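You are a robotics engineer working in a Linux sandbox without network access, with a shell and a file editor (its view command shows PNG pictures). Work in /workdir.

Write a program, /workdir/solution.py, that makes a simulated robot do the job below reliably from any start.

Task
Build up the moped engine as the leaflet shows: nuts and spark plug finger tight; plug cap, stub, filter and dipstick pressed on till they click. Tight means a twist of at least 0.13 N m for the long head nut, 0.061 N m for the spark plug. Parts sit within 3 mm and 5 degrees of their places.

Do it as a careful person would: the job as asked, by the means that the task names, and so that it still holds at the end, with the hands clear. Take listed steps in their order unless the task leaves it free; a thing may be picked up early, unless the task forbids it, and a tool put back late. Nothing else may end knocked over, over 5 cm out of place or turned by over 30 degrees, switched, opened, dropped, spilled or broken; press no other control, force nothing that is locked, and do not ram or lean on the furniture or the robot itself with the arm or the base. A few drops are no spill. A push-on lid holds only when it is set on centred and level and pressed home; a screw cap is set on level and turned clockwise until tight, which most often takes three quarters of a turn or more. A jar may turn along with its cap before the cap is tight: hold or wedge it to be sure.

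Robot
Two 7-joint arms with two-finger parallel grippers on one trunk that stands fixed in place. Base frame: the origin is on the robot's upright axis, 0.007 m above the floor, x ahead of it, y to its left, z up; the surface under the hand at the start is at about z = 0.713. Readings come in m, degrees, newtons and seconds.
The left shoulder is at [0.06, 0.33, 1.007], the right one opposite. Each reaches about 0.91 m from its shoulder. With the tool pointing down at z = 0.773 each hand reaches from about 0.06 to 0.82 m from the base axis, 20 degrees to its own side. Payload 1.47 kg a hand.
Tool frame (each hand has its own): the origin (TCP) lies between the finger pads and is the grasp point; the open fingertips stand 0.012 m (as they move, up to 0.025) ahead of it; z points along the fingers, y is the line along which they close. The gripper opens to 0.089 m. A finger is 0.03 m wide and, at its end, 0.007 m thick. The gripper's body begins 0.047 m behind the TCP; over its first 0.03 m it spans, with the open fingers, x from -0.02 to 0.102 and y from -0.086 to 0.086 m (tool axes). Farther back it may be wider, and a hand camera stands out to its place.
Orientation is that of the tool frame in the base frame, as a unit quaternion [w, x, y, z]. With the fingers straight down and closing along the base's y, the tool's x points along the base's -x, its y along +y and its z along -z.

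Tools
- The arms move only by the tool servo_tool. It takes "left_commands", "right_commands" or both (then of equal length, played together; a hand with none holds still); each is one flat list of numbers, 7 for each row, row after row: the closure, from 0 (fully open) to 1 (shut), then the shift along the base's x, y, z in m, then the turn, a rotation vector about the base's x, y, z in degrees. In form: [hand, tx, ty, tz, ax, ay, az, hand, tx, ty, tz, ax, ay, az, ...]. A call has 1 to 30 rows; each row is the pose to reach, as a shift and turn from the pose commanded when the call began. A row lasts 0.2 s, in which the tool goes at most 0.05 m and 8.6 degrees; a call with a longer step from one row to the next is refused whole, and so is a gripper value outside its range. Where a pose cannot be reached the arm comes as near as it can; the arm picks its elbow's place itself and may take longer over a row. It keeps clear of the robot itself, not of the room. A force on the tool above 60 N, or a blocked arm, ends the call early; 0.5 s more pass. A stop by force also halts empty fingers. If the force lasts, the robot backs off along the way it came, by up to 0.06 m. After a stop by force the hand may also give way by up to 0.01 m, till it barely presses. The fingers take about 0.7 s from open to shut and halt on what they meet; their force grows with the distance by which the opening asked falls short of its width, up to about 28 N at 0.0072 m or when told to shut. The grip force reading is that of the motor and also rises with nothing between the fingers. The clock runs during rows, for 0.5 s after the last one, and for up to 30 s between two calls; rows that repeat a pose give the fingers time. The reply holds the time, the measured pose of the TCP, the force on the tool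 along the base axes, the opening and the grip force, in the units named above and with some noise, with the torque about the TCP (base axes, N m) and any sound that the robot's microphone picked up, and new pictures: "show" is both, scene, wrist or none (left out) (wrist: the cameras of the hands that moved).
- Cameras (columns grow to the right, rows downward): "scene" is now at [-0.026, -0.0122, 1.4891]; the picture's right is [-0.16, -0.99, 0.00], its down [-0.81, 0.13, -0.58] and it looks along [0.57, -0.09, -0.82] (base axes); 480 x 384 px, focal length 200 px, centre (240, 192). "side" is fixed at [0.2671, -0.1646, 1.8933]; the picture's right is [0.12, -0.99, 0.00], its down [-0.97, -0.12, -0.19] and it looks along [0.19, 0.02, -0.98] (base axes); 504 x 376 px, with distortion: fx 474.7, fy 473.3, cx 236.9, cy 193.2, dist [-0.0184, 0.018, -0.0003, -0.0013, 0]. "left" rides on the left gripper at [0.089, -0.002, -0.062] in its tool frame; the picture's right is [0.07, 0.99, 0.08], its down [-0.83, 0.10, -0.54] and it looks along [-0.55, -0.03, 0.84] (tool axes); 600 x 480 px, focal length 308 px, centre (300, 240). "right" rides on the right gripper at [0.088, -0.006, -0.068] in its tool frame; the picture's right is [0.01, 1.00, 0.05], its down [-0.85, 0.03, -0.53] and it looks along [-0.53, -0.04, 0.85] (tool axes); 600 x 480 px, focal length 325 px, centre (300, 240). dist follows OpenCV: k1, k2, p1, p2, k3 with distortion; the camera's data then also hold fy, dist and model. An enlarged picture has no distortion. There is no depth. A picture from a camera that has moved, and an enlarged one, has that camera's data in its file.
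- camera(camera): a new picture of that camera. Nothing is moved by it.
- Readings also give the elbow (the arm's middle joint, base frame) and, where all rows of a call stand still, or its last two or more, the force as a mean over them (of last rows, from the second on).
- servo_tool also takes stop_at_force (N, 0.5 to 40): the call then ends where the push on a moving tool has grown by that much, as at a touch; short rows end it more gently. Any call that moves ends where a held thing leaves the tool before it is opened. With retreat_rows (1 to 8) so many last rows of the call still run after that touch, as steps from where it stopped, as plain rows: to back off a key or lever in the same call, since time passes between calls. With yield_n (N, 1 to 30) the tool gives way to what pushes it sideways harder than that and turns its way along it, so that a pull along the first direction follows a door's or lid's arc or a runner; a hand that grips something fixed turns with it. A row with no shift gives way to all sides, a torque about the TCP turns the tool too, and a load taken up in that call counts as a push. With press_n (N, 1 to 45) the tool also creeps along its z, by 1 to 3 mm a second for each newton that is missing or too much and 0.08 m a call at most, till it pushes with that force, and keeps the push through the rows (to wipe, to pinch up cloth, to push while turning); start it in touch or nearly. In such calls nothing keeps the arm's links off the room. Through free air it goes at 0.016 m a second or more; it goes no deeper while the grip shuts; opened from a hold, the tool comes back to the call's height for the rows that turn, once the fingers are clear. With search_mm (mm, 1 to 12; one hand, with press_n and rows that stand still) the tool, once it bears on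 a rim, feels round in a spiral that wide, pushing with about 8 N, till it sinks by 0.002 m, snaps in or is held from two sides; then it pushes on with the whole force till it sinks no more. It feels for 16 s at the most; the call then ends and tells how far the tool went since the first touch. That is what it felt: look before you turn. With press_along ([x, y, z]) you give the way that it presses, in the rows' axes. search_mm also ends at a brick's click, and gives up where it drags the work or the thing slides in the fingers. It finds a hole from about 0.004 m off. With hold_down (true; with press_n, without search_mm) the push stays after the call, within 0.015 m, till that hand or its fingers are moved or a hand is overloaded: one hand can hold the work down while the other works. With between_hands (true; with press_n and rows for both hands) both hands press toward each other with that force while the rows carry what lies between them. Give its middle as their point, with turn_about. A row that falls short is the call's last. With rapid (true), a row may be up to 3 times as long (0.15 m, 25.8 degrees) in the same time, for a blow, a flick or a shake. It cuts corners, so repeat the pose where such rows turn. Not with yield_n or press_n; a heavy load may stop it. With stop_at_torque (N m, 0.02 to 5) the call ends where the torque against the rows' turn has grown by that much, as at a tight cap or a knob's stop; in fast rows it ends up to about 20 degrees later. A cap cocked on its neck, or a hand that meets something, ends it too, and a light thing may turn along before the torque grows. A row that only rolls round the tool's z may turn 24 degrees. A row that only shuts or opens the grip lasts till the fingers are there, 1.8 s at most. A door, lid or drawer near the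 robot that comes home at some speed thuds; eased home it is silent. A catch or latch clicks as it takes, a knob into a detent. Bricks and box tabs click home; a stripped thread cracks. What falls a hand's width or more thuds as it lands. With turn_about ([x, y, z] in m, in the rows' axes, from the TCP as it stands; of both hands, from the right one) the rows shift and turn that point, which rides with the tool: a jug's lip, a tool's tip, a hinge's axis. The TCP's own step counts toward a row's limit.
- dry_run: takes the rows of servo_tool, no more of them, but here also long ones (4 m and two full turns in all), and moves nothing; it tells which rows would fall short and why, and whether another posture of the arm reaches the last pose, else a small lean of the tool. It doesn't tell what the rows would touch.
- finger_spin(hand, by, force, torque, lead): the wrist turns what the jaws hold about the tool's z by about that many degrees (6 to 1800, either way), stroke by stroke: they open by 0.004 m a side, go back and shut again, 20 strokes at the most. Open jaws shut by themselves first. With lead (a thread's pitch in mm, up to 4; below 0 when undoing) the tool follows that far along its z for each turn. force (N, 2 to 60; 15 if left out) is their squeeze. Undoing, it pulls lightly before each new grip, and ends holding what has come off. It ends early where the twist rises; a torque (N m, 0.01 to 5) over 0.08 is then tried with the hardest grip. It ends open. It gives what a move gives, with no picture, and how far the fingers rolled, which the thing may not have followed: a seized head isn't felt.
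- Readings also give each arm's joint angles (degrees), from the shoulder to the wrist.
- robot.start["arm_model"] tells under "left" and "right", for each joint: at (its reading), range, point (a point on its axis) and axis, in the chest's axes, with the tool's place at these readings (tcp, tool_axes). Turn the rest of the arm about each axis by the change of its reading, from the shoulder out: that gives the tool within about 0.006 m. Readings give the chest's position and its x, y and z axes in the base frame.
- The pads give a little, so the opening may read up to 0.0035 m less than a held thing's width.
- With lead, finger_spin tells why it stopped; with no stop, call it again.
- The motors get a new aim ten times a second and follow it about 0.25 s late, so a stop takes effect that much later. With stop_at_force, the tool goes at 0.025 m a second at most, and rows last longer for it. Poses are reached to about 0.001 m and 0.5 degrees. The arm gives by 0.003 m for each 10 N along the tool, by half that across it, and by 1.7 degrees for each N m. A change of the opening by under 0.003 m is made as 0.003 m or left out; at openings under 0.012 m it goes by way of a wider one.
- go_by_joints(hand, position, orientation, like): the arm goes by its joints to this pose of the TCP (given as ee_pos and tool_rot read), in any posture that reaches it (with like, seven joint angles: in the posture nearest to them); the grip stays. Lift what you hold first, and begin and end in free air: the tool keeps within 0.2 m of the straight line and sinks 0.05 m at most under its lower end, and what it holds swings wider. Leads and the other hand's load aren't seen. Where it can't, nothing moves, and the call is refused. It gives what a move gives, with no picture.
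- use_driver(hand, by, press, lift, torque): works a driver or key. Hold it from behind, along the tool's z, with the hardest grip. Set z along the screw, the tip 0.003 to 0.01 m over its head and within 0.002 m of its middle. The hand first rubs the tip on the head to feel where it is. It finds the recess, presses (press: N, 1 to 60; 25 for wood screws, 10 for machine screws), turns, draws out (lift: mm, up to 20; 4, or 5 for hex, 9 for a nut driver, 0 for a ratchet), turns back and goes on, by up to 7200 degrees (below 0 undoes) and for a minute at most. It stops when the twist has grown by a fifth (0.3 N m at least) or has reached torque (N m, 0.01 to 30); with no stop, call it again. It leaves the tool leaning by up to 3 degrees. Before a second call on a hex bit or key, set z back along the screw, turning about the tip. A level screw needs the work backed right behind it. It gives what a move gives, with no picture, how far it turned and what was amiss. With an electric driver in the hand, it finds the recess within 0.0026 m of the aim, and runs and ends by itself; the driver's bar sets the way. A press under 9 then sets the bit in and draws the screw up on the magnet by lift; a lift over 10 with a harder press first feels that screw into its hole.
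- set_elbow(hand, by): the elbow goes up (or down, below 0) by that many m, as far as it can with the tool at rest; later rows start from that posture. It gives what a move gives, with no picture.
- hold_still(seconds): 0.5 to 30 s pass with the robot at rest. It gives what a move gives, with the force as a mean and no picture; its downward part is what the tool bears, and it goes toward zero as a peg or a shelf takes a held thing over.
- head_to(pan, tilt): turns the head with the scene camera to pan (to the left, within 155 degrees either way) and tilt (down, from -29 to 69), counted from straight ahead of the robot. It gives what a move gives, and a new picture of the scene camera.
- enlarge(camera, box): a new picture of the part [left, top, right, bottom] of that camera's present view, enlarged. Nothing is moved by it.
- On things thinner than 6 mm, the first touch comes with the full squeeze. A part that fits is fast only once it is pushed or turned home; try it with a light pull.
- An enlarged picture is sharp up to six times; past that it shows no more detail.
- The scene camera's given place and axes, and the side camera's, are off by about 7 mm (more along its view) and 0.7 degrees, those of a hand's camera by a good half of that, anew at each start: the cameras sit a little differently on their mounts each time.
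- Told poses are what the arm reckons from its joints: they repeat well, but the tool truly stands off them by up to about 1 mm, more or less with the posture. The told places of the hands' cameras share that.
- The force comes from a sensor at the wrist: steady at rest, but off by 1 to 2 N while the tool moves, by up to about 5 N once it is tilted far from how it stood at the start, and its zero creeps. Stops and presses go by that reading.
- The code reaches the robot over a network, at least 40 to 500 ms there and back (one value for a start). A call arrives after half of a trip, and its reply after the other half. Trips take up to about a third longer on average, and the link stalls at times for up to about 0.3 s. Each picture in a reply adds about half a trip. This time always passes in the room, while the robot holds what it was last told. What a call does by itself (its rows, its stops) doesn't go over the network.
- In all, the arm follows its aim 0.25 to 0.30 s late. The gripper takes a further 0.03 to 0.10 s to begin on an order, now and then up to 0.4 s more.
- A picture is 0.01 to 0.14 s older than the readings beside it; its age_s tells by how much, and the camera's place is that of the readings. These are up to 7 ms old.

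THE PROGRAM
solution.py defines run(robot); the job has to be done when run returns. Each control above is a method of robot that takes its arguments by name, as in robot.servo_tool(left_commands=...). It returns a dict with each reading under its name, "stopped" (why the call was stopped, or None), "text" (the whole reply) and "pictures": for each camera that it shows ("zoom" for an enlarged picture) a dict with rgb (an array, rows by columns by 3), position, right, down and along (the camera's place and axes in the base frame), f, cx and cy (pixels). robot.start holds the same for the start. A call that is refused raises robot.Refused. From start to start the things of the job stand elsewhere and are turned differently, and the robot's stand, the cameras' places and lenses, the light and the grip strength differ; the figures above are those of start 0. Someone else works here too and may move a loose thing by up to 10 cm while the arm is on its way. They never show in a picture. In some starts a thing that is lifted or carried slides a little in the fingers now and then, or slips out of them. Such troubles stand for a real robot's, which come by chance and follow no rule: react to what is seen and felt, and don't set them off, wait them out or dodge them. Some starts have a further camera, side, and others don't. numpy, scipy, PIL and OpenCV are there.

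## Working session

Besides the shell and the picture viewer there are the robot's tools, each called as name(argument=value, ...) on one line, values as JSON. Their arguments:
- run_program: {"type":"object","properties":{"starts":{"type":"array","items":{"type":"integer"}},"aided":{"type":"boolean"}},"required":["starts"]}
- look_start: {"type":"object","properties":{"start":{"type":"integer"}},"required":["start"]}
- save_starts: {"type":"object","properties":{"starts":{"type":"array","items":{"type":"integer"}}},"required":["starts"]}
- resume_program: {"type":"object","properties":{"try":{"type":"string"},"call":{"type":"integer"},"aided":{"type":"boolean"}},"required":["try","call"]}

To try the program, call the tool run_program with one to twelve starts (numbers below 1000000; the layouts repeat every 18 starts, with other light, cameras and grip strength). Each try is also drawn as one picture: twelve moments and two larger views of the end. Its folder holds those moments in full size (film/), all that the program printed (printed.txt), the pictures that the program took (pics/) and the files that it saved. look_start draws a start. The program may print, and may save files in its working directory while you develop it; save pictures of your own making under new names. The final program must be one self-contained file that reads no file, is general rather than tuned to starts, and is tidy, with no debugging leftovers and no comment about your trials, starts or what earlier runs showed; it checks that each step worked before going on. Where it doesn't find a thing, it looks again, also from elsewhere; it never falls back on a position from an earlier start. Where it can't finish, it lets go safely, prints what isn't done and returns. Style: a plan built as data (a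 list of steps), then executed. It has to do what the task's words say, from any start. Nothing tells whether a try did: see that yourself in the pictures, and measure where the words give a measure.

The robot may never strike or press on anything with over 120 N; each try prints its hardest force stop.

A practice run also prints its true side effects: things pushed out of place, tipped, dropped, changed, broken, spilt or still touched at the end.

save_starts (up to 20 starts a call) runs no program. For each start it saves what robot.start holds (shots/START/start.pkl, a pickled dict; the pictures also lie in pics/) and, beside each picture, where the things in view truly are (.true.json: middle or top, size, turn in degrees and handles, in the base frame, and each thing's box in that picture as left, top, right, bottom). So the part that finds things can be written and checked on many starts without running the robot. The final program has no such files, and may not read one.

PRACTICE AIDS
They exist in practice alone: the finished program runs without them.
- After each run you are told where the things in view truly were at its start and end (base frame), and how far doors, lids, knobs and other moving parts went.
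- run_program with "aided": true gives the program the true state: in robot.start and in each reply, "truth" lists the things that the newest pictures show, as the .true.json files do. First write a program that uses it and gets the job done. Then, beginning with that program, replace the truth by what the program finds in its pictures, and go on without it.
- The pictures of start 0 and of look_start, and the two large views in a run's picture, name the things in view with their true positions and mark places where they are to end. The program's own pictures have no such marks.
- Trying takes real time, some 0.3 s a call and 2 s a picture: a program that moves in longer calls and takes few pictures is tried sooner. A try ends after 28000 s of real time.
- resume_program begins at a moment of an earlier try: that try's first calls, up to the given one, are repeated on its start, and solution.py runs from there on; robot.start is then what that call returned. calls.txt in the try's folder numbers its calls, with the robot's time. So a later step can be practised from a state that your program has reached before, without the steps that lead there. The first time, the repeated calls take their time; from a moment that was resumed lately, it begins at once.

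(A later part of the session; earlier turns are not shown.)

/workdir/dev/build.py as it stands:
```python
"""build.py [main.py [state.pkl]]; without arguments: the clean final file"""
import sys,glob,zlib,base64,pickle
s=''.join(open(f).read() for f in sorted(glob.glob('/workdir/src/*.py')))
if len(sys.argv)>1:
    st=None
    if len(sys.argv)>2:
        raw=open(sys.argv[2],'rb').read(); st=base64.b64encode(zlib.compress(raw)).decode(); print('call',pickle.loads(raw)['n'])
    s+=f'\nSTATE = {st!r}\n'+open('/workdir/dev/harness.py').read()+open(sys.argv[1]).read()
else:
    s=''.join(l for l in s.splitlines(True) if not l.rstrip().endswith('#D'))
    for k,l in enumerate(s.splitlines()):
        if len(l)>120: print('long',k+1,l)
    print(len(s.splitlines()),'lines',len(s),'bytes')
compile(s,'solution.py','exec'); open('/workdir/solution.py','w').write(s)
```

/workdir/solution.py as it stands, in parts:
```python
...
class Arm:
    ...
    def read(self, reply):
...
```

run_program(starts=[37,38,39,44,45,46], aided=true)

```text
start 37: the program ran to its end; ended at 3337 s after 1450 calls; force stops 0; side effects: none; picture: runs/066_start37/film.png
truly, at the start (base frame, m): base gasket middle [0.307, 0.076, 0.733], turned 108.0 degrees; finned cylinder barrel middle [0.43, 0.151, 0.749], turned -53.0 degrees; copper head gasket middle [0.307, 0.188, 0.733], turned 70.0 degrees; cylinder head middle [0.513, 0.287, 0.732], turned 152.0 degrees; thick washer middle [0.271, -0.206, 0.734], turned -57.0 degrees; thick washer middle [0.275, -0.253, 0.734], turned 84.0 degrees; thick washer middle [0.278, -0.3, 0.734], turned -103.0 degrees; thick washer middle [0.282, -0.348, 0.734], turned -70.0 degrees; long head nut middle [0.561, -0.231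, 0.722], turned 142.0 degrees; long head nut middle [0.314, -0.019, 0.722], turned 25.0 degrees; long head nut middle [0.605, -0.21, 0.722], turned 96.0 degrees; long head nut middle [0.537, -0.176, 0.722], turned -124.0 degrees; spark plug middle [0.573, -0.009, 0.724], turned 72.0 degrees; spark plug cap middle [0.55, 0.094, 0.726], turned -102.0 degrees; intake stub middle [0.244, -0.037, 0.73], turned 101.0 degrees; air filter middle [0.581, -0.101, 0.739], turned 18.0 degrees
truly, at the end (base frame, m): base gasket middle [0.428, 0.034, 0.82], turned 91.0 degrees; finned cylinder barrel middle [0.428, 0.034, 0.855], turned -89.0 degrees; copper head gasket middle [0.427, 0.033, 0.89], turned 89.0 degrees; cylinder head middle [0.427, 0.033, 0.908], turned 91.0 degrees; thick washer middle [0.405, 0.007, 0.916], turned 19.0 degrees; thick washer middle [0.451, 0.008, 0.916], turned -168.0 degrees; thick washer middle [0.45, 0.058, 0.916], turned 47.0 degrees; thick washer middle [0.404, 0.057, 0.916], turned 51.0 degrees; long head nut middle [0.405, 0.008, 0.938], turned -100.0 degrees; long head nut middle [0.404, 0.058, 0.938], turned -74.0 degrees; long head nut middle [0.451, 0.009, 0.938], turned 45.0 degrees; long head nut middle [0.45, 0.059, 0.938], turned 31.0 degrees; spark plug middle [0.427, 0.033, 0.936], turned 57.0 degrees; spark plug cap middle [0.427, 0.033, 0.974], turned 147.0 degrees; intake stub middle [0.429, -0.056, 0.813], turned -177.0 degrees; air filter middle [0.581, -0.101, 0.739], turned 18.0 degrees

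start 38: the program ran to its end; ended at 2982 s after 1308 calls; force stops 0; side effects: none; picture: runs/066_start38/film.png
truly, at the start (base frame, m): base gasket middle [0.346, 0.353, 0.741], turned 95.0 degrees; finned cylinder barrel middle [0.322, 0.095, 0.758], turned 178.0 degrees; copper head gasket middle [0.321, 0.256, 0.741], turned 69.0 degrees; cylinder head middle [0.532, 0.339, 0.741], turned 13.0 degrees; thick washer middle [0.304, -0.113, 0.743], turned 89.0 degrees; thick washer middle [0.297, -0.159, 0.743], turned 83.0 degrees; thick washer middle [0.291, -0.204, 0.743], turned 65.0 degrees; thick washer middle [0.284, -0.251, 0.743], turned 107.0 degrees; long head nut middle [0.297, 0.005, 0.731], turned 103.0 degrees; long head nut middle [0.586, -0.325, 0.731], turned -122.0 degrees; long head nut middle [0.509, -0.122, 0.731], turned 58.0 degrees; long head nut middle [0.302, -0.347, 0.731], turned 58.0 degrees; spark plug middle [0.235, -0.109, 0.733], turned -13.0 degrees; spark plug cap middle [0.591, -0.071, 0.735], turned -176.0 degrees; intake stub middle [0.612, -0.26, 0.739], turned -129.0 degrees; air filter middle [0.637, 0.09, 0.748], turned -55.0 degrees
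truly, at the end (base frame, m): base gasket middle [0.484, 0.117, 0.826], turned -96.0 degrees; finned cylinder barrel middle [0.484, 0.118, 0.86], turned -97.0 degrees; copper head gasket middle [0.483, 0.118, 0.895], turned 84.0 degrees; cylinder head middle [0.484, 0.118, 0.912], turned -96.0 degrees; thick washer middle [0.503, 0.091, 0.92], turned 122.0 degrees; thick washer middle [0.463, 0.144, 0.92], turned 93.0 degrees; thick washer middle [0.507, 0.14, 0.92], turned 124.0 degrees; thick washer middle [0.459, 0.096, 0.92], turned -178.0 degrees; long head nut middle [0.508, 0.14, 0.941], turned -95.0 degrees; long head nut middle [0.463, 0.144, 0.941], turned -66.0 degrees; long head nut middle [0.503, 0.091, 0.941], turned -125.0 degrees; long head nut middle [0.458, 0.096, 0.941], turned 173.0 degrees; spark plug middle [0.484, 0.118, 0.939], turned 26.0 degrees; spark plug cap middle [0.484, 0.118, 0.976], turned 14.0 degrees; intake stub middle [0.474, 0.031, 0.82], turned -105.0 degrees; air filter middle [0.636, 0.091, 0.748], turned -54.0 degrees

start 39: the program ran to its end; ended at 3634 s after 1355 calls; force stops 0; side effects: none; picture: runs/066_start39/film.png
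truly, at the start (base frame, m): base gasket middle [0.286, 0.458, 0.73], turned 93.0 degrees; finned cylinder barrel middle [0.439, 0.486, 0.748], turned 66.0 degrees; copper head gasket middle [0.31, 0.35, 0.73], turned -78.0 degrees; cylinder head middle [0.549, 0.489, 0.731], turned -174.0 degrees; thick washer middle [0.354, -0.11, 0.733], turned 106.0 degrees; thick washer middle [0.358, -0.155, 0.733], turned -90.0 degrees; thick washer middle [0.365, -0.201, 0.733], turned -71.0 degrees; thick washer middle [0.369, -0.248, 0.733], turned 78.0 degrees; long head nut middle [0.599, 0.207, 0.721], turned 38.0 degrees; long head nut middle [0.744, -0.059, 0.721], turned 135.0 degrees; long head nut middle [0.34, 0.037, 0.721], turned -45.0 degrees; long head nut middle [0.295, 0.246, 0.721], turned -44.0 degrees; spark plug middle [0.259, -0.035, 0.723], turned -126.0 degrees; spark plug cap middle [0.523, -0.012, 0.725], turned -153.0 degrees; intake stub middle [0.629, -0.073, 0.729], turned 24.0 degrees; air filter middle [0.569, 0.077, 0.738], turned -65.0 degrees
truly, at the end (base frame, m): base gasket middle [0.467, 0.226, 0.817], turned 92.0 degrees; finned cylinder barrel middle [0.467, 0.225, 0.851], turned 92.0 degrees; copper head gasket middle [0.467, 0.225, 0.885], turned 93.0 degrees; cylinder head middle [0.468, 0.226, 0.902], turned 93.0 degrees; thick washer middle [0.488, 0.251, 0.91], turned -132.0 degrees; thick washer middle [0.491, 0.202, 0.91], turned -83.0 degrees; thick washer middle [0.444, 0.249, 0.91], turned -50.0 degrees; long head nut middle [0.444, 0.249, 0.932], turned -73.0 degrees; long head nut middle [0.49, 0.202, 0.932], turned -88.0 degrees; long head nut middle [0.489, 0.251, 0.932], turned 17.0 degrees; long head nut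 middle [0.446, 0.201, 0.932], turned 16.0 degrees; spark plug middle [0.468, 0.226, 0.93], turned 178.0 degrees; spark plug cap middle [0.468, 0.226, 0.967], turned 96.0 degrees; intake stub middle [0.47, 0.138, 0.81], turned 65.0 degrees; air filter middle [0.572, 0.074, 0.738], turned -63.0 degrees; oil dipstick middle [0.472, 0.084, 0.8], turned -65.0 degrees

start 44: the program ran to its end; ended at 2742 s after 1174 calls; force stops 0; side effects: none; picture: runs/066_start44/film.png
truly, at the start (base frame, m): base gasket middle [0.41, 0.363, 0.739], turned -96.0 degrees; finned cylinder barrel middle [0.523, 0.327, 0.756], turned 93.0 degrees; copper head gasket middle [0.414, 0.248, 0.739], turned 87.0 degrees; cylinder head middle [0.689, 0.413, 0.739], turned -91.0 degrees; thick washer middle [0.455, -0.105, 0.741], turned -122.0 degrees; thick washer middle [0.433, -0.148, 0.741], turned -111.0 degrees; thick washer middle [0.411, -0.188, 0.741], turned -119.0 degrees; thick washer middle [0.39, -0.231, 0.741], turned -129.0 degrees; long head nut middle [0.594, -0.147, 0.729], turned 135.0 degrees; long head nut middle [0.614, -0.208, 0.729], turned -72.0 degrees; long head nut middle [0.403, -0.031, 0.729], turned 80.0 degrees; long head nut middle [0.355, -0.168, 0.729], turned -156.0 degrees; spark plug middle [0.341, 0.186, 0.731], turned 35.0 degrees; spark plug cap middle [0.649, 0.033, 0.733], turned -31.0 degrees; intake stub middle [0.345, 0.048, 0.737], turned 53.0 degrees; air filter middle [0.605, -0.068, 0.746], turned -120.0 degrees
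truly, at the end (base frame, m): base gasket middle [0.538, 0.131, 0.826], turned -88.0 degrees; finned cylinder barrel middle [0.538, 0.13, 0.86], turned 91.0 degrees; copper head gasket middle [0.538, 0.131, 0.895], turned 91.0 degrees; cylinder head middle [0.538, 0.131, 0.912], turned -89.0 degrees; thick washer middle [0.516, 0.105, 0.92], turned -15.0 degrees; thick washer middle [0.561, 0.107, 0.92], turned -91.0 degrees; long head nut middle [0.561, 0.106, 0.942], turned 77.0 degrees; long head nut middle [0.559, 0.155, 0.942], turned -88.0 degrees; long head nut middle [0.515, 0.105, 0.942], turned -149.0 degrees; long head nut middle [0.514, 0.154, 0.942], turned -88.0 degrees; spark plug middle [0.538, 0.131, 0.94], turned -125.0 degrees; spark plug cap middle [0.538, 0.131, 0.978], turned -65.0 degrees; intake stub middle [0.54, 0.042, 0.819], turned 73.0 degrees; air filter middle [0.605, -0.068, 0.746], turned -120.0 degrees; oil dipstick middle [0.542, -0.013, 0.809], turned 163.0 degrees; drilled wooden block middle [0.49, -0.194, 0.731], turned -124.0 degrees

start 45: the program ran to its end; ended at 2408 s after 1165 calls; force stops 0; side effects: none; picture: runs/066_start45/film.png
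truly, at the start (base frame, m): base gasket middle [0.493, -0.323, 0.743], turned 100.0 degrees; finned cylinder barrel middle [0.472, 0.03, 0.758], turned -175.0 degrees; copper head gasket middle [0.467, -0.219, 0.743], turned -80.0 degrees; cylinder head middle [0.723, 0.374, 0.741], turned -146.0 degrees; thick washer middle [0.587, 0.368, 0.743], turned 53.0 degrees; thick washer middle [0.565, 0.326, 0.743], turned 40.0 degrees; thick washer middle [0.542, 0.285, 0.743], turned 62.0 degrees; thick washer middle [0.521, 0.245, 0.743], turned -114.0 degrees; long head nut middle [0.76, -0.297, 0.732], turned -63.0 degrees; long head nut middle [0.571, -0.408, 0.732], turned 64.0 degrees; long head nut middle [0.433, -0.454, 0.732], turned 154.0 degrees; long head nut middle [0.73, -0.485, 0.732], turned 46.0 degrees; spark plug middle [0.441, -0.129, 0.734], turned -9.0 degrees; spark plug cap middle [0.724, -0.363, 0.735], turned 16.0 degrees; intake stub middle [0.451, -0.05, 0.74], turned -164.0 degrees; air filter middle [0.655, -0.264, 0.748], turned 157.0 degrees
truly, at the end (base frame, m): base gasket middle [0.632, 0.008, 0.826], turned -96.0 degrees; finned cylinder barrel middle [0.631, 0.008, 0.86], turned -96.0 degrees; copper head gasket middle [0.632, 0.008, 0.893], turned -96.0 degrees; cylinder head middle [0.633, 0.007, 0.91], turned 83.0 degrees; thick washer middle [0.608, -0.013, 0.918], turned 62.0 degrees; thick washer middle [0.652, -0.018, 0.918], turned 31.0 degrees; thick washer middle [0.657, 0.029, 0.918], turned 121.0 degrees; thick washer middle [0.613, 0.034, 0.918], turned -100.0 degrees; long head nut middle [0.613, 0.035, 0.939], turned -145.0 degrees; long head nut middle [0.656, 0.03, 0.939], turned -100.0 degrees; long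 head nut middle [0.607, -0.013, 0.939], turned 38.0 degrees; long head nut middle [0.651, -0.018, 0.939], turned 97.0 degrees; spark plug middle [0.633, 0.007, 0.937], turned -82.0 degrees; spark plug cap middle [0.633, 0.007, 0.974], turned -9.0 degrees; intake stub middle [0.622, -0.077, 0.82], turned -52.0 degrees; air filter middle [0.655, -0.264, 0.748], turned 157.0 degrees

start 46: the program ran to its end; ended at 3898 s after 1864 calls; force stops 0; side effects: none; picture: runs/066_start46/film.png
truly, at the start (base frame, m): base gasket middle [0.442, 0.165, 0.736], turned -48.0 degrees; finned cylinder barrel middle [0.7, 0.463, 0.75], turned -159.0 degrees; copper head gasket middle [0.418, 0.268, 0.736], turned -90.0 degrees; cylinder head middle [0.665, 0.283, 0.734], turned 6.0 degrees; thick washer middle [0.475, -0.198, 0.736], turned 66.0 degrees; thick washer middle [0.477, -0.241, 0.736], turned -101.0 degrees; thick washer middle [0.48, -0.284, 0.736], turned -104.0 degrees; thick washer middle [0.48, -0.328, 0.736], turned 106.0 degrees; long head nut middle [0.458, 0.076, 0.725], turned 89.0 degrees; long head nut middle [0.544, -0.104, 0.725], turned -151.0 degrees; long head nut middle [0.72, 0.093, 0.725], turned 18.0 degrees; long head nut middle [0.777, -0.373, 0.725], turned -97.0 degrees; spark plug middle [0.738, -0.182, 0.727], turned 88.0 degrees; spark plug cap middle [0.531, -0.292, 0.729], turned 141.0 degrees; intake stub middle [0.77, -0.091, 0.733], turned -79.0 degrees; air filter middle [0.483, -0.033, 0.741], turned -37.0 degrees
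truly, at the end (base frame, m): base gasket middle [0.629, 0.033, 0.814], turned -84.0 degrees; finned cylinder barrel middle [0.629, 0.033, 0.846], turned 96.0 degrees; copper head gasket middle [0.628, 0.033, 0.877], turned -84.0 degrees; cylinder head middle [0.627, 0.032, 0.893], turned -85.0 degrees; thick washer middle [0.651, 0.012, 0.901], turned -26.0 degrees; thick washer middle [0.647, 0.057, 0.901], turned -114.0 degrees; thick washer middle [0.606, 0.053, 0.901], turned 124.0 degrees; thick washer middle [0.69, -0.135, 0.721], turned -19.0 degrees; long head nut middle [0.647, 0.057, 0.921], turned 94.0 degrees; long head nut middle [0.651, 0.012, 0.921], turned 82.0 degrees; long head nut middle [0.61, 0.009, 0.921], turned 20.0 degrees; spark plug middle [0.629, 0.079, 0.755], turned 18.0 degrees; spark plug cap middle [0.531, -0.292, 0.729], turned 141.0 degrees; intake stub middle [0.635, -0.048, 0.808], turned -105.0 degrees; air filter middle [0.483, -0.033, 0.741], turned -37.0 degrees; oil dipstick middle [0.64, -0.098, 0.799], turned 39.0 degrees
```

```bash
cd /workdir && ls runs | tail -12 && grep -E "STEP|Setback|TROUBLE|DROPPED|drag|leads|no route" runs/066_start46/log.txt | cut -c1-140 | head -70; for r in runs/066_*; do echo $r $(grep -c -E "CRASH|Traceback" $r/log.txt) $(grep -c "no route" $r/log.txt); done
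```

```text
065_start19
065_start20
065_start21
065_start26
065_start27
065_start28
066_start37
066_start38
066_start39
066_start44
066_start45
066_start46
STEP 0 base gasket call 51 t 99.6 real 344
STEP 1 cylinder barrel call 92 t 208.8 real 437
STEP 2 copper head gasket call 122 t 271.6 real 498
STEP 3 cylinder head call 151 t 324.3 real 562
STEP 4 washer call 180 t 375.6 real 642
STEP 5 washer call 212 t 418.7 real 704
STEP 6 washer call 235 t 451.1 real 743
STEP 7 washer call 260 t 486.8 real 782
  DROPPED 153 54 60
Setback: dropped.
Setback: the fingers did not get the washer.
  leads [(np.float64(0.44), array([ 0.482, -0.325,  0.725])), (np.float64(0.41), array([ 0.48 , -0.28 ,  0.725])), (np.float64(0.41), array(
  leads [(np.float64(0.37), array([0.416, 0.292, 0.736])), (np.float64(0.33), array([ 0.479, -0.237,  0.72 ])), (np.float64(0.32), array([ 0
  drag [160   0   0] [-17. -47.] [143.  52.   8.]
  leads [(np.float64(0.43), array([ 0.638, -0.296,  0.728])), (np.float64(0.39), array([ 0.479, -0.238,  0.72 ])), (np.float64(0.39), array(
  drag [160   0   0] [-17. -47.] [148.  49.   8.]
  leads [(np.float64(0.42), array([ 0.48 , -0.281,  0.725])), (np.float64(0.39), array([ 0.48 , -0.329,  0.72 ])), (np.float64(0.37), array(
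  drag [160   0   0] [-17. -47.] [148.  50.   6.]
  leads [(np.float64(0.72), array([ 0.688, -0.131,  0.72 ])), (np.float64(0.48), array([ 0.48 , -0.284,  0.72 ])), (np.float64(0.43), array(
Setback: the fingers did not get the washer.
  drag [140   0   0] [-17. -47.] [170.  46.   5.]
  leads [(np.float64(0.75), array([ 0.689, -0.136,  0.72 ])), (np.float64(0.29), array([ 0.465, -0.184,  0.725])), (np.float64(0.2), array([
Setback: the fingers did not get the washer.
Setback: the fingers did not get the washer.
Setback: the fingers did not get the washer.
TROUBLE gave up [([0.65, 0.012, 0.901], 0), ([0.647, 0.058, 0.901], 0), ([0.606, 0.053, 0.901], 0), ([0.69, -0.135, 0.721], 0)]
STEP 8 head nut call 674 t 1368.7 real 1830
STEP 9 head nut call 721 t 1460.1 real 1929
STEP 10 head nut call 750 t 1517.5 real 1992
STEP 11 head nut call 777 t 1575.6 real 2077
  DROPPED 91 53 120
Setback: dropped.
  drag [ 40 -25 -45] [  0. -50.] [85. 48. 19.]
  leads [(np.float64(0.35), array([ 0.871, -0.192,  0.727])), (np.float64(0.31), array([0.382, 0.28 , 0.727])), (np.float64(0.29), array([ 0
  leads [(np.float64(0.22), array([ 0.865, -0.17 ,  0.727])), (np.float64(0.16), array([ 0.501, -0.288,  0.732])), (np.float64(0.16), array(
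Setback: no head nut is to be seen.
  leads [(np.float64(0.45), array([ 0.77 , -0.088,  0.72 ])), (np.float64(0.32), array([ 0.757, -0.103,  0.732])), (np.float64(0.31), array(
  drag [160   0   0] [ 17. -47.] [92. 48. 19.]
STEP 12 spark plug call 1014 t 2062.9 real 2620
  DROPPED -54 3 30
Setback: dropped.
  leads [(np.float64(0.31), array([ 0.511, -0.244,  0.732])), (np.float64(0.29), array([0.366, 0.266, 0.732])), (np.float64(0.28), array([ 0
  leads [(np.float64(0.16), array([ 0.585, -0.349,  0.732])), (np.float64(0.15), array([0.446, 0.173, 0.732])), (np.float64(0.12), array([ 0
Setback: no spark plug is to be seen.
  leads [(np.float64(0.5), array([ 0.475, -0.276,  0.732])), (np.float64(0.3), array([ 0.52 , -0.028,  0.732])), (np.float64(0.23), array([0
  leads [(np.float64(0.2), array([ 0.869, -0.214,  0.732])), (np.float64(0.18), array([ 0.764, -0.09 ,  0.72 ])), (np.float64(0.15), array([
Setback: no spark plug is to be seen.
  leads [(np.float64(0.29), array([ 0.666, -0.331,  0.732])), (np.float64(0.25), array([ 0.682, -0.133,  0.732])), (np.float64(0.17), array(
  leads [(np.float64(0.18), array([0.821, 0.146, 0.732])), (np.float64(0.17), array([ 0.847, -0.597,  0.732])), (np.float64(0.14), array([ 0
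Setback: no spark plug is to be seen.
  leads [(np.float64(0.26), array([ 0.48 , -0.328,  0.732])), (np.float64(0.25), array([ 0.594, -0.341,  0.72 ])), (np.float64(0.25), array(
  leads [(np.float64(0.19), array([0.819, 0.145, 0.732])), (np.float64(0.15), array([0.843, 0.044, 0.732])), (np.float64(0.13), array([ 0.58
Setback: no spark plug is to be seen.
  leads [(np.float64(0.3), array([ 0.603, -0.328,  0.732])), (np.float64(0.22), array([ 0.689, -0.39 ,  0.732])), (np.float64(0.21), array([
  leads [(np.float64(0.41), array([0.626, 0.085, 0.726])), (np.float64(0.17), array([0.889, 0.233, 0.72 ])), (np.float64(0.15), array([ 0.59
Setback: no spark plug is to be seen.
TROUBLE gave up [([0.628, 0.083, 0.755], 0)]
STEP 14 intake stub call 1576 t 3248.1 real 4103
  DROPPED -54 -1 210
Setback: dropped.
  leads [(np.float64(0.75), array([0.621, 0.131, 0.725])), (np.float64(0.51), array([ 0.532, -0.286,  0.725])), (np.float64(0.24), array([ 0
STEP 15 dipstick call 1679 t 3436.1 real 4267
  DROPPED 70 -56 60
Setback: dropped.
Setback: the fingers did not get the dipstick.
  leads [(np.float64(0.0), array([ 0.439, -0.121,  0.726])), (np.float64(0.0), array([0.455, 0.014, 0.726])), (np.float64(0.0), array([ 0.45
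  drag [100   0  25] [-43. -25.] [ 66. -52.  27.]
Setback: the fingers did not get to the dipstick.
  drag [80  0 25] [-43. -25.] [ 66. -53.  27.]
  leads [(np.float64(0.33), array([ 0.566, -0.087,  0.73 ])), (np.float64(0.26), array([ 0.555, -0.05 ,  0.767])), (np.float64(0.22), array(
runs/066_start37 0 0
runs/066_start38 0 0
runs/066_start39 0 0
runs/066_start44 0 0
runs/066_start45 0 0
runs/066_start46 0 0
```

```bash
cd /workdir && python dev/build.py && grep -c "#D" solution.py; awk 'length>120' solution.py | wc -l; wc solution.py; python -m pyflakes solution.py 2>&1 | head
```

```text
2175 lines 113814 bytes
0
0
  2175  14006 113814 solution.py
python3.13: No module named pyflakes
```

```bash
cd /workdir && cp solution.py tmp/clean_067.py && cp -r src tmp/src_067 && python -c "import ast;ast.parse(open('solution.py').read())" && echo ok
```

```text
ok
```

run_program(starts=[155,156,157,158,159,160,161,162])

```text
start 155: the program ran to its end; ended at 2143 s after 725 calls; force stops 0; side effects: none; picture: runs/067_start155/film.png
truly, at the start (base frame, m): base gasket middle [0.315, 0.262, 0.736], turned -76.0 degrees; finned cylinder barrel middle [0.44, 0.23, 0.75], turned 5.0 degrees; copper head gasket middle [0.34, 0.163, 0.736], turned -76.0 degrees; cylinder head middle [0.63, 0.399, 0.734], turned 56.0 degrees; thick washer middle [0.35, -0.221, 0.736], turned -93.0 degrees; thick washer middle [0.347, -0.265, 0.736], turned -93.0 degrees; thick washer middle [0.345, -0.309, 0.736], turned -93.0 degrees; thick washer middle [0.343, -0.352, 0.736], turned -93.0 degrees; long head nut middle [0.548, -0.328, 0.725], turned 106.0 degrees; long head nut middle [0.467, -0.341, 0.725], turned -52.0 degrees; long head nut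 middle [0.393, 0.039, 0.725], turned 100.0 degrees; long head nut middle [0.403, -0.03, 0.725], turned -63.0 degrees; spark plug middle [0.422, -0.211, 0.727], turned -120.0 degrees; spark plug cap middle [0.406, -0.105, 0.728], turned -125.0 degrees; intake stub middle [0.575, -0.415, 0.732], turned 88.0 degrees; air filter middle [0.649, -0.037, 0.741], turned -31.0 degrees
truly, at the end (base frame, m): base gasket middle [0.502, 0.067, 0.815], turned -84.0 degrees; finned cylinder barrel middle [0.502, 0.067, 0.847], turned -85.0 degrees; copper head gasket middle [0.502, 0.067, 0.879], turned -85.0 degrees; cylinder head middle [0.503, 0.067, 0.895], turned 95.0 degrees; thick washer middle [0.52, 0.091, 0.903], turned -47.0 degrees; thick washer middle [0.478, 0.087, 0.903], turned -60.0 degrees; thick washer middle [0.525, 0.045, 0.903], turned 30.0 degrees; long head nut middle [0.525, 0.045, 0.917], turned 39.0 degrees; long head nut middle [0.483, 0.041, 0.917], turned 51.0 degrees; long head nut middle [0.479, 0.087, 0.917], turned 5.0 degrees; long head nut middle [0.521, 0.091, 0.917], turned 73.0 degrees; spark plug middle [0.503, 0.067, 0.921], turned 122.0 degrees; spark plug cap middle [0.503, 0.067, 0.956], turned 48.0 degrees; intake stub middle [0.51, -0.016, 0.809], turned 101.0 degrees; air filter middle [0.51, -0.016, 0.836], turned 24.0 degrees; oil dipstick middle [0.515, -0.067, 0.799], turned 157.0 degrees
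Setback: the fingers did not get the cylinder barrel.
The engine is built up.

start 156: the program ran to its end; ended at 2092 s after 711 calls; force stops 0; side effects: none; picture: runs/067_start156/film.png
truly, at the start (base frame, m): base gasket middle [0.37, 0.358, 0.732], turned -79.0 degrees; finned cylinder barrel middle [0.334, 0.015, 0.747], turned 173.0 degrees; copper head gasket middle [0.391, 0.248, 0.732], turned -79.0 degrees; cylinder head middle [0.604, 0.248, 0.731], turned -86.0 degrees; thick washer middle [0.271, -0.059, 0.733], turned -84.0 degrees; thick washer middle [0.276, -0.102, 0.733], turned -84.0 degrees; thick washer middle [0.28, -0.146, 0.733], turned -84.0 degrees; thick washer middle [0.285, -0.189, 0.733], turned -84.0 degrees; long head nut middle [0.633, 0.014, 0.722], turned -179.0 degrees; long head nut middle [0.507, -0.135, 0.722], turned 111.0 degrees; long head nut middle [0.504, -0.223, 0.722], turned 132.0 degrees; long head nut middle [0.568, -0.123, 0.722], turned -6.0 degrees; spark plug middle [0.403, -0.419, 0.723], turned -166.0 degrees; spark plug cap middle [0.597, -0.032, 0.725], turned -112.0 degrees; intake stub middle [0.369, -0.074, 0.729], turned -76.0 degrees; air filter middle [0.593, -0.179, 0.737], turned -21.0 degrees
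truly, at the end (base frame, m): base gasket middle [0.491, 0.071, 0.811], turned -96.0 degrees; finned cylinder barrel middle [0.49, 0.071, 0.843], turned -96.0 degrees; copper head gasket middle [0.49, 0.071, 0.874], turned -96.0 degrees; cylinder head middle [0.491, 0.071, 0.89], turned -96.0 degrees; thick washer middle [0.508, 0.047, 0.898], turned -11.0 degrees; thick washer middle [0.472, 0.097, 0.898], turned -41.0 degrees; thick washer middle [0.467, 0.052, 0.898], turned -51.0 degrees; thick washer middle [0.513, 0.092, 0.898], turned -38.0 degrees; long head nut middle [0.472, 0.097, 0.912], turned 62.0 degrees; long head nut middle [0.513, 0.092, 0.912], turned 59.0 degrees; long head nut middle [0.467, 0.052, 0.912], turned 15.0 degrees; long head nut middle [0.508, 0.047, 0.912], turned -179.0 degrees; spark plug middle [0.491, 0.071, 0.916], turned 170.0 degrees; spark plug cap middle [0.491, 0.071, 0.951], turned -70.0 degrees; intake stub middle [0.481, -0.009, 0.805], turned 145.0 degrees; air filter middle [0.481, -0.009, 0.832], turned -64.0 degrees
The engine is built up.

start 157: the program ran to its end; ended at 4577 s after 1961 calls; force stops 0; side effects: none; picture: runs/067_start157/film.png
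truly, at the start (base frame, m): base gasket middle [0.372, 0.223, 0.734], turned 50.0 degrees; finned cylinder barrel middle [0.678, 0.012, 0.75], turned -70.0 degrees; copper head gasket middle [0.362, 0.117, 0.734], turned 79.0 degrees; cylinder head middle [0.563, 0.297, 0.733], turned -51.0 degrees; thick washer middle [0.428, -0.157, 0.735], turned -114.0 degrees; thick washer middle [0.43, -0.2, 0.735], turned 87.0 degrees; thick washer middle [0.434, -0.245, 0.735], turned 113.0 degrees; thick washer middle [0.435, -0.291, 0.735], turned 89.0 degrees; long head nut middle [0.533, 0.157, 0.724], turned 10.0 degrees; long head nut middle [0.372, 0.003, 0.724], turned -59.0 degrees; long head nut middle [0.58, -0.123, 0.724], turned -127.0 degrees; long head nut middle [0.495, -0.163, 0.724], turned 138.0 degrees; spark plug middle [0.704, -0.1, 0.726], turned -67.0 degrees; spark plug cap middle [0.428, -0.027, 0.728], turned 131.0 degrees; intake stub middle [0.615, -0.414, 0.732], turned -46.0 degrees; air filter middle [0.526, -0.45, 0.74], turned -2.0 degrees
truly, at the end (base frame, m): base gasket middle [0.552, 0.059, 0.815], turned 95.0 degrees; finned cylinder barrel middle [0.552, 0.059, 0.847], turned -85.0 degrees; copper head gasket middle [0.552, 0.059, 0.88], turned 95.0 degrees; cylinder head middle [0.552, 0.058, 0.896], turned -85.0 degrees; thick washer middle [0.528, 0.079, 0.904], turned -82.0 degrees; thick washer middle [0.574, 0.037, 0.904], turned 100.0 degrees; thick washer middle [0.57, 0.083, 0.904], turned 137.0 degrees; thick washer middle [0.532, 0.034, 0.904], turned 14.0 degrees; long head nut middle [0.528, 0.08, 0.918], turned -175.0 degrees; long head nut middle [0.574, 0.038, 0.918], turned -22.0 degrees; long head nut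 middle [0.532, 0.034, 0.918], turned -30.0 degrees; long head nut middle [0.57, 0.084, 0.918], turned 146.0 degrees; spark plug middle [0.552, 0.058, 0.922], turned 85.0 degrees; spark plug cap middle [0.552, 0.058, 0.958], turned -76.0 degrees; intake stub middle [0.559, -0.024, 0.809], turned -55.0 degrees; air filter middle [0.971, -0.031, 0.739], turned -34.0 degrees
Setback: the air filter slipped out.
Setback: no air filter is to be seen.
Setback: no air filter is to be seen.
Setback: no air filter is to be seen.
Setback: no air filter is to be seen.
Setback: no air filter is to be seen.
Setback: no air filter is to be seen.
Setback: no air filter is to be seen.
Setback: no air filter is to be seen.
Setback: no air filter is to be seen.
Setback: there is no room to grip the air filter.
Setback: there is no room to grip the air filter.
Setback: there is no room to grip the air filter.
Setback: there is no room to grip the air filter.
Stopped: there is no room to grip the air filter. Not done: air filter.

start 158: the program ran to its end; ended at 5595 s after 2087 calls; force stops 0; side effects: none; picture: runs/067_start158/film.png
truly, at the start (base frame, m): base gasket middle [0.443, 0.157, 0.728], turned 63.0 degrees; finned cylinder barrel middle [0.384, 0.432, 0.744], turned -21.0 degrees; copper head gasket middle [0.467, 0.254, 0.728], turned 80.0 degrees; cylinder head middle [0.545, 0.335, 0.727], turned -7.0 degrees; thick washer middle [0.402, -0.2, 0.729], turned 96.0 degrees; thick washer middle [0.393, -0.245, 0.729], turned 67.0 degrees; thick washer middle [0.382, -0.289, 0.729], turned -122.0 degrees; thick washer middle [0.373, -0.336, 0.729], turned 94.0 degrees; long head nut middle [0.47, -0.285, 0.718], turned 136.0 degrees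; long head nut middle [0.434, -0.323, 0.718], turned 175.0 degrees; long head nut middle [0.395, -0.067, 0.718], turned 17.0 degrees; long head nut middle [0.461, -0.209, 0.718], turned -136.0 degrees; spark plug middle [0.744, -0.413, 0.72], turned 105.0 degrees; spark plug cap middle [0.56, -0.371, 0.721], turned -83.0 degrees; intake stub middle [0.615, -0.088, 0.731], turned -172.0 degrees; air filter middle [0.452, -0.417, 0.734], turned -77.0 degrees
truly, at the end (base frame, m): base gasket middle [0.546, 0.049, 0.813], turned 94.0 degrees; finned cylinder barrel middle [0.546, 0.049, 0.847], turned 94.0 degrees; copper head gasket middle [0.546, 0.048, 0.881], turned 95.0 degrees; cylinder head middle [0.546, 0.048, 0.898], turned -86.0 degrees; thick washer middle [0.525, 0.023, 0.906], turned 143.0 degrees; thick washer middle [0.57, 0.026, 0.906], turned -30.0 degrees; thick washer middle [0.566, 0.074, 0.906], turned 142.0 degrees; thick washer middle [0.522, 0.071, 0.906], turned 19.0 degrees; long head nut middle [0.525, 0.023, 0.921], turned 36.0 degrees; long head nut middle [0.569, 0.026, 0.921], turned 116.0 degrees; long head nut middle [0.522, 0.071, 0.921], turned 123.0 degrees; long head nut middle [0.566, 0.074, 0.921], turned 11.0 degrees; spark plug middle [0.546, 0.048, 0.925], turned -92.0 degrees; spark plug cap middle [0.546, 0.048, 0.962], turned 169.0 degrees; intake stub middle [0.633, -0.091, 0.73], turned -161.0 degrees; air filter middle [0.452, -0.417, 0.734], turned -77.0 degrees
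Setback: the fingers did not get the head nut.
Setback: no intake stub is to be seen.
Setback: no intake stub is to be seen.
Setback: no intake stub is to be seen.
Setback: no intake stub is to be seen.
Setback: there is no room for a hand.
Setback: no intake stub is to be seen.
Setback: no intake stub is to be seen.
Setback: no intake stub is to be seen.
Setback: no intake stub is to be seen.
Setback: no intake stub is to be seen.
Setback: no intake stub is to be seen.
Setback: no intake stub is to be seen.
Setback: no intake stub is to be seen.
Setback: no intake stub is to be seen.
Stopped: no intake stub is to be seen. Not done: intake stub, dipstick, air filter.

start 159: the program ran to its end; ended at 2014 s after 692 calls; force stops 0; side effects: none; picture: runs/067_start159/film.png
truly, at the start (base frame, m): base gasket middle [0.356, 0.233, 0.729], turned 102.0 degrees; finned cylinder barrel middle [0.486, 0.143, 0.747], turned 137.0 degrees; copper head gasket middle [0.368, 0.143, 0.729], turned -89.0 degrees; cylinder head middle [0.61, 0.269, 0.729], turned 134.0 degrees; thick washer middle [0.373, -0.265, 0.731], turned 85.0 degrees; thick washer middle [0.359, -0.31, 0.731], turned 54.0 degrees; thick washer middle [0.348, -0.356, 0.731], turned 85.0 degrees; thick washer middle [0.334, -0.4, 0.731], turned -93.0 degrees; long head nut middle [0.634, -0.353, 0.72], turned 88.0 degrees; long head nut middle [0.348, -0.077, 0.72], turned 10.0 degrees; long head nut middle [0.343, -0.143, 0.72], turned 92.0 degrees; long head nut middle [0.282, -0.354, 0.72], turned 36.0 degrees; spark plug middle [0.257, -0.452, 0.721], turned 43.0 degrees; spark plug cap middle [0.586, -0.248, 0.723], turned -98.0 degrees; intake stub middle [0.562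, -0.522, 0.728], turned 51.0 degrees; air filter middle [0.659, -0.105, 0.736], turned -117.0 degrees
truly, at the end (base frame, m): base gasket middle [0.499, -0.033, 0.815], turned 87.0 degrees; finned cylinder barrel middle [0.499, -0.032, 0.85], turned -94.0 degrees; copper head gasket middle [0.498, -0.031, 0.884], turned -94.0 degrees; cylinder head middle [0.5, -0.032, 0.901], turned -94.0 degrees; thick washer middle [0.52, -0.058, 0.909], turned 117.0 degrees; thick washer middle [0.479, -0.007, 0.909], turned 94.0 degrees; thick washer middle [0.475, -0.055, 0.909], turned -145.0 degrees; thick washer middle [0.523, -0.009, 0.909], turned 69.0 degrees; long head nut middle [0.523, -0.009, 0.924], turned 27.0 degrees; long head nut middle [0.478, -0.007, 0.924], turned -48.0 degrees; long head nut middle [0.475, -0.055, 0.924], turned -84.0 degrees; long head nut middle [0.52, -0.058, 0.924], turned -116.0 degrees; spark plug middle [0.5, -0.032, 0.928], turned 49.0 degrees; spark plug cap middle [0.5, -0.032, 0.966], turned -63.0 degrees; intake stub middle [0.493, -0.119, 0.809], turned 92.0 degrees; air filter middle [0.493, -0.119, 0.838], turned 73.0 degrees
Setback: the cylinder barrel has been moved.
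The engine is built up.

start 160: the program ran to its end; ended at 2373 s after 755 calls; force stops 0; side effects: none; picture: runs/067_start160/film.png
truly, at the start (base frame, m): base gasket middle [0.395, -0.255, 0.744], turned -107.0 degrees; finned cylinder barrel middle [0.362, 0.022, 0.759], turned 54.0 degrees; copper head gasket middle [0.379, -0.369, 0.744], turned 72.0 degrees; cylinder head middle [0.602, 0.297, 0.743], turned -138.0 degrees; thick washer middle [0.436, 0.299, 0.745], turned -54.0 degrees; thick washer middle [0.455, 0.261, 0.745], turned 106.0 degrees; thick washer middle [0.474, 0.22, 0.745], turned 97.0 degrees; thick washer middle [0.491, 0.182, 0.745], turned 98.0 degrees; long head nut middle [0.409, -0.091, 0.735], turned 17.0 degrees; long head nut middle [0.407, -0.163, 0.735], turned -9.0 degrees; long head nut middle [0.337, -0.17, 0.735], turned 46.0 degrees; long head nut middle [0.581, -0.256, 0.735], turned -159.0 degrees; spark plug middle [0.631, -0.289, 0.736], turned -166.0 degrees; spark plug cap middle [0.654, -0.113, 0.738], turned 109.0 degrees; intake stub middle [0.459, -0.533, 0.742], turned 83.0 degrees; air filter middle [0.623, -0.002, 0.75], turned -136.0 degrees
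truly, at the end (base frame, m): base gasket middle [0.521, -0.001, 0.822], turned -85.0 degrees; finned cylinder barrel middle [0.52, -0.001, 0.854], turned 95.0 degrees; copper head gasket middle [0.52, -0.001, 0.885], turned -85.0 degrees; cylinder head middle [0.52, -0.001, 0.9], turned 95.0 degrees; thick washer middle [0.501, -0.025, 0.908], turned 163.0 degrees; thick washer middle [0.542, -0.021, 0.908], turned 119.0 degrees; long head nut middle [0.498, 0.019, 0.922], turned -94.0 degrees; long head nut middle [0.502, -0.025, 0.922], turned -112.0 degrees; long head nut middle [0.542, -0.021, 0.922], turned 150.0 degrees; long head nut middle [0.538, 0.023, 0.922], turned -23.0 degrees; spark plug middle [0.52, -0.001, 0.926], turned -4.0 degrees; spark plug cap middle [0.52, -0.001, 0.96], turned 74.0 degrees; intake stub middle [0.527, -0.08, 0.816], turned 104.0 degrees; air filter middle [0.527, -0.08, 0.843], turned -131.0 degrees; oil dipstick middle [0.532, -0.13, 0.807], turned -178.0 degrees; gasket rest middle [0.389, -0.311, 0.736], turned -99.0 degrees
The engine is built up.

start 161: the program ran to its end; ended at 2301 s after 731 calls; force stops 0; side effects: none; picture: runs/067_start161/film.png
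truly, at the start (base frame, m): base gasket middle [0.304, 0.164, 0.738], turned 97.0 degrees; finned cylinder barrel middle [0.441, -0.262, 0.757], turned -90.0 degrees; copper head gasket middle [0.315, 0.064, 0.738], turned -82.0 degrees; cylinder head middle [0.452, 0.315, 0.739], turned 67.0 degrees; thick washer middle [0.324, -0.316, 0.741], turned -97.0 degrees; thick washer middle [0.331, -0.364, 0.741], turned -60.0 degrees; thick washer middle [0.337, -0.413, 0.741], turned 101.0 degrees; thick washer middle [0.343, -0.46, 0.741], turned -84.0 degrees; long head nut middle [0.32, -0.242, 0.729], turned -118.0 degrees; long head nut middle [0.601, -0.302, 0.729], turned -176.0 degrees; long head nut middle [0.507, -0.52, 0.729], turned -16.0 degrees; long head nut middle [0.379, -0.23, 0.729], turned 23.0 degrees; spark plug middle [0.54, 0.198, 0.763], turned -136.0 degrees; spark plug cap middle [0.501, -0.291, 0.732], turned 79.0 degrees; intake stub middle [0.608, -0.517, 0.737], turned -103.0 degrees; air filter middle [0.561, -0.24, 0.746], turned -13.0 degrees
truly, at the end (base frame, m): base gasket middle [0.445, -0.014, 0.828], turned 90.0 degrees; finned cylinder barrel middle [0.444, -0.012, 0.864], turned -90.0 degrees; copper head gasket middle [0.444, -0.012, 0.899], turned -90.0 degrees; cylinder head middle [0.444, -0.012, 0.917], turned -90.0 degrees; thick washer middle [0.468, 0.013, 0.925], turned 44.0 degrees; thick washer middle [0.422, -0.037, 0.925], turned -16.0 degrees; long head nut middle [0.468, 0.013, 0.941], turned -42.0 degrees; long head nut middle [0.468, -0.038, 0.941], turned 63.0 degrees; long head nut middle [0.421, -0.038, 0.941], turned 70.0 degrees; long head nut middle [0.421, 0.013, 0.941], turned 43.0 degrees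; spark plug middle [0.444, -0.012, 0.946], turned -122.0 degrees; spark plug cap middle [0.444, -0.012, 0.985], turned -45.0 degrees; intake stub middle [0.445, -0.103, 0.822], turned -31.0 degrees; air filter middle [0.445, -0.103, 0.852], turned -174.0 degrees; oil dipstick middle [0.445, -0.16, 0.811], turned 29.0 degrees; washer peg board middle [0.334, -0.388, 0.733], turned -83.0 degrees
The engine is built up.

start 162: the program ran to its end; ended at 2325 s after 703 calls; force stops 0; side effects: none; picture: runs/067_start162/film.png
truly, at the start (base frame, m): base gasket middle [0.379, 0.221, 0.729], turned 72.0 degrees; finned cylinder barrel middle [0.395, -0.002, 0.747], turned 68.0 degrees; copper head gasket middle [0.362, 0.108, 0.729], turned -100.0 degrees; cylinder head middle [0.551, 0.169, 0.73], turned 130.0 degrees; thick washer middle [0.354, -0.354, 0.732], turned -71.0 degrees; thick washer middle [0.358, -0.401, 0.732], turned -102.0 degrees; thick washer middle [0.36, -0.449, 0.732], turned -68.0 degrees; thick washer middle [0.362, -0.497, 0.732], turned -72.0 degrees; long head nut middle [0.501, -0.26, 0.72], turned 113.0 degrees; long head nut middle [0.423, -0.149, 0.72], turned -57.0 degrees; long head nut middle [0.657, -0.553, 0.72], turned -27.0 degrees; long head nut middle [0.395, -0.22, 0.72], turned -37.0 degrees; spark plug middle [0.539, -0.504, 0.722], turned 178.0 degrees; spark plug cap middle [0.346, -0.248, 0.724], turned 56.0 degrees; intake stub middle [0.69, -0.128, 0.728], turned -50.0 degrees; air filter middle [0.626, -0.27, 0.737], turned 147.0 degrees
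truly, at the end (base frame, m): base gasket middle [0.538, -0.061, 0.818], turned 88.0 degrees; finned cylinder barrel middle [0.539, -0.061, 0.853], turned 88.0 degrees; cylinder head middle [0.54, -0.061, 0.906], turned 88.0 degrees; thick washer middle [0.561, -0.086, 0.914], turned 17.0 degrees; thick washer middle [0.515, -0.085, 0.914], turned -22.0 degrees; thick washer middle [0.517, -0.035, 0.914], turned -170.0 degrees; thick washer middle [0.563, -0.036, 0.914], turned 35.0 degrees; long head nut middle [0.517, -0.035, 0.93], turned 136.0 degrees; long head nut middle [0.561, -0.086, 0.93], turned 153.0 degrees; long head nut middle [0.515, -0.085, 0.93], turned 132.0 degrees; long head nut middle [0.563, -0.036, 0.93], turned -14.0 degrees; spark plug middle [0.54, -0.061, 0.934], turned -43.0 degrees; spark plug cap middle [0.54, -0.061, 0.973], turned -62.0 degrees; intake stub middle [0.535, -0.15, 0.812], turned -23.0 degrees; air filter middle [0.535, -0.15, 0.841], turned 130.0 degrees; oil dipstick middle [0.533, -0.206, 0.801], turned -61.0 degrees
The engine is built up.
```

```bash
cd /workdir && ls runs/067_start158 && ls runs/067_start158/pics | wc -l && wc -l src/*.py
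```

```text
calls.txt
film
film.png
pics
printed.txt
solution.py
1242
    72 src/10_geometry.py
   121 src/20_shapes.py
   169 src/30_views.py
   109 src/35_fitting.py
   152 src/40_parts.py
   378 src/50_bench.py
   137 src/60_body.py
   341 src/70_arm.py
    43 src/80_plan.py
   683 src/90_job.py
  2205 total
```

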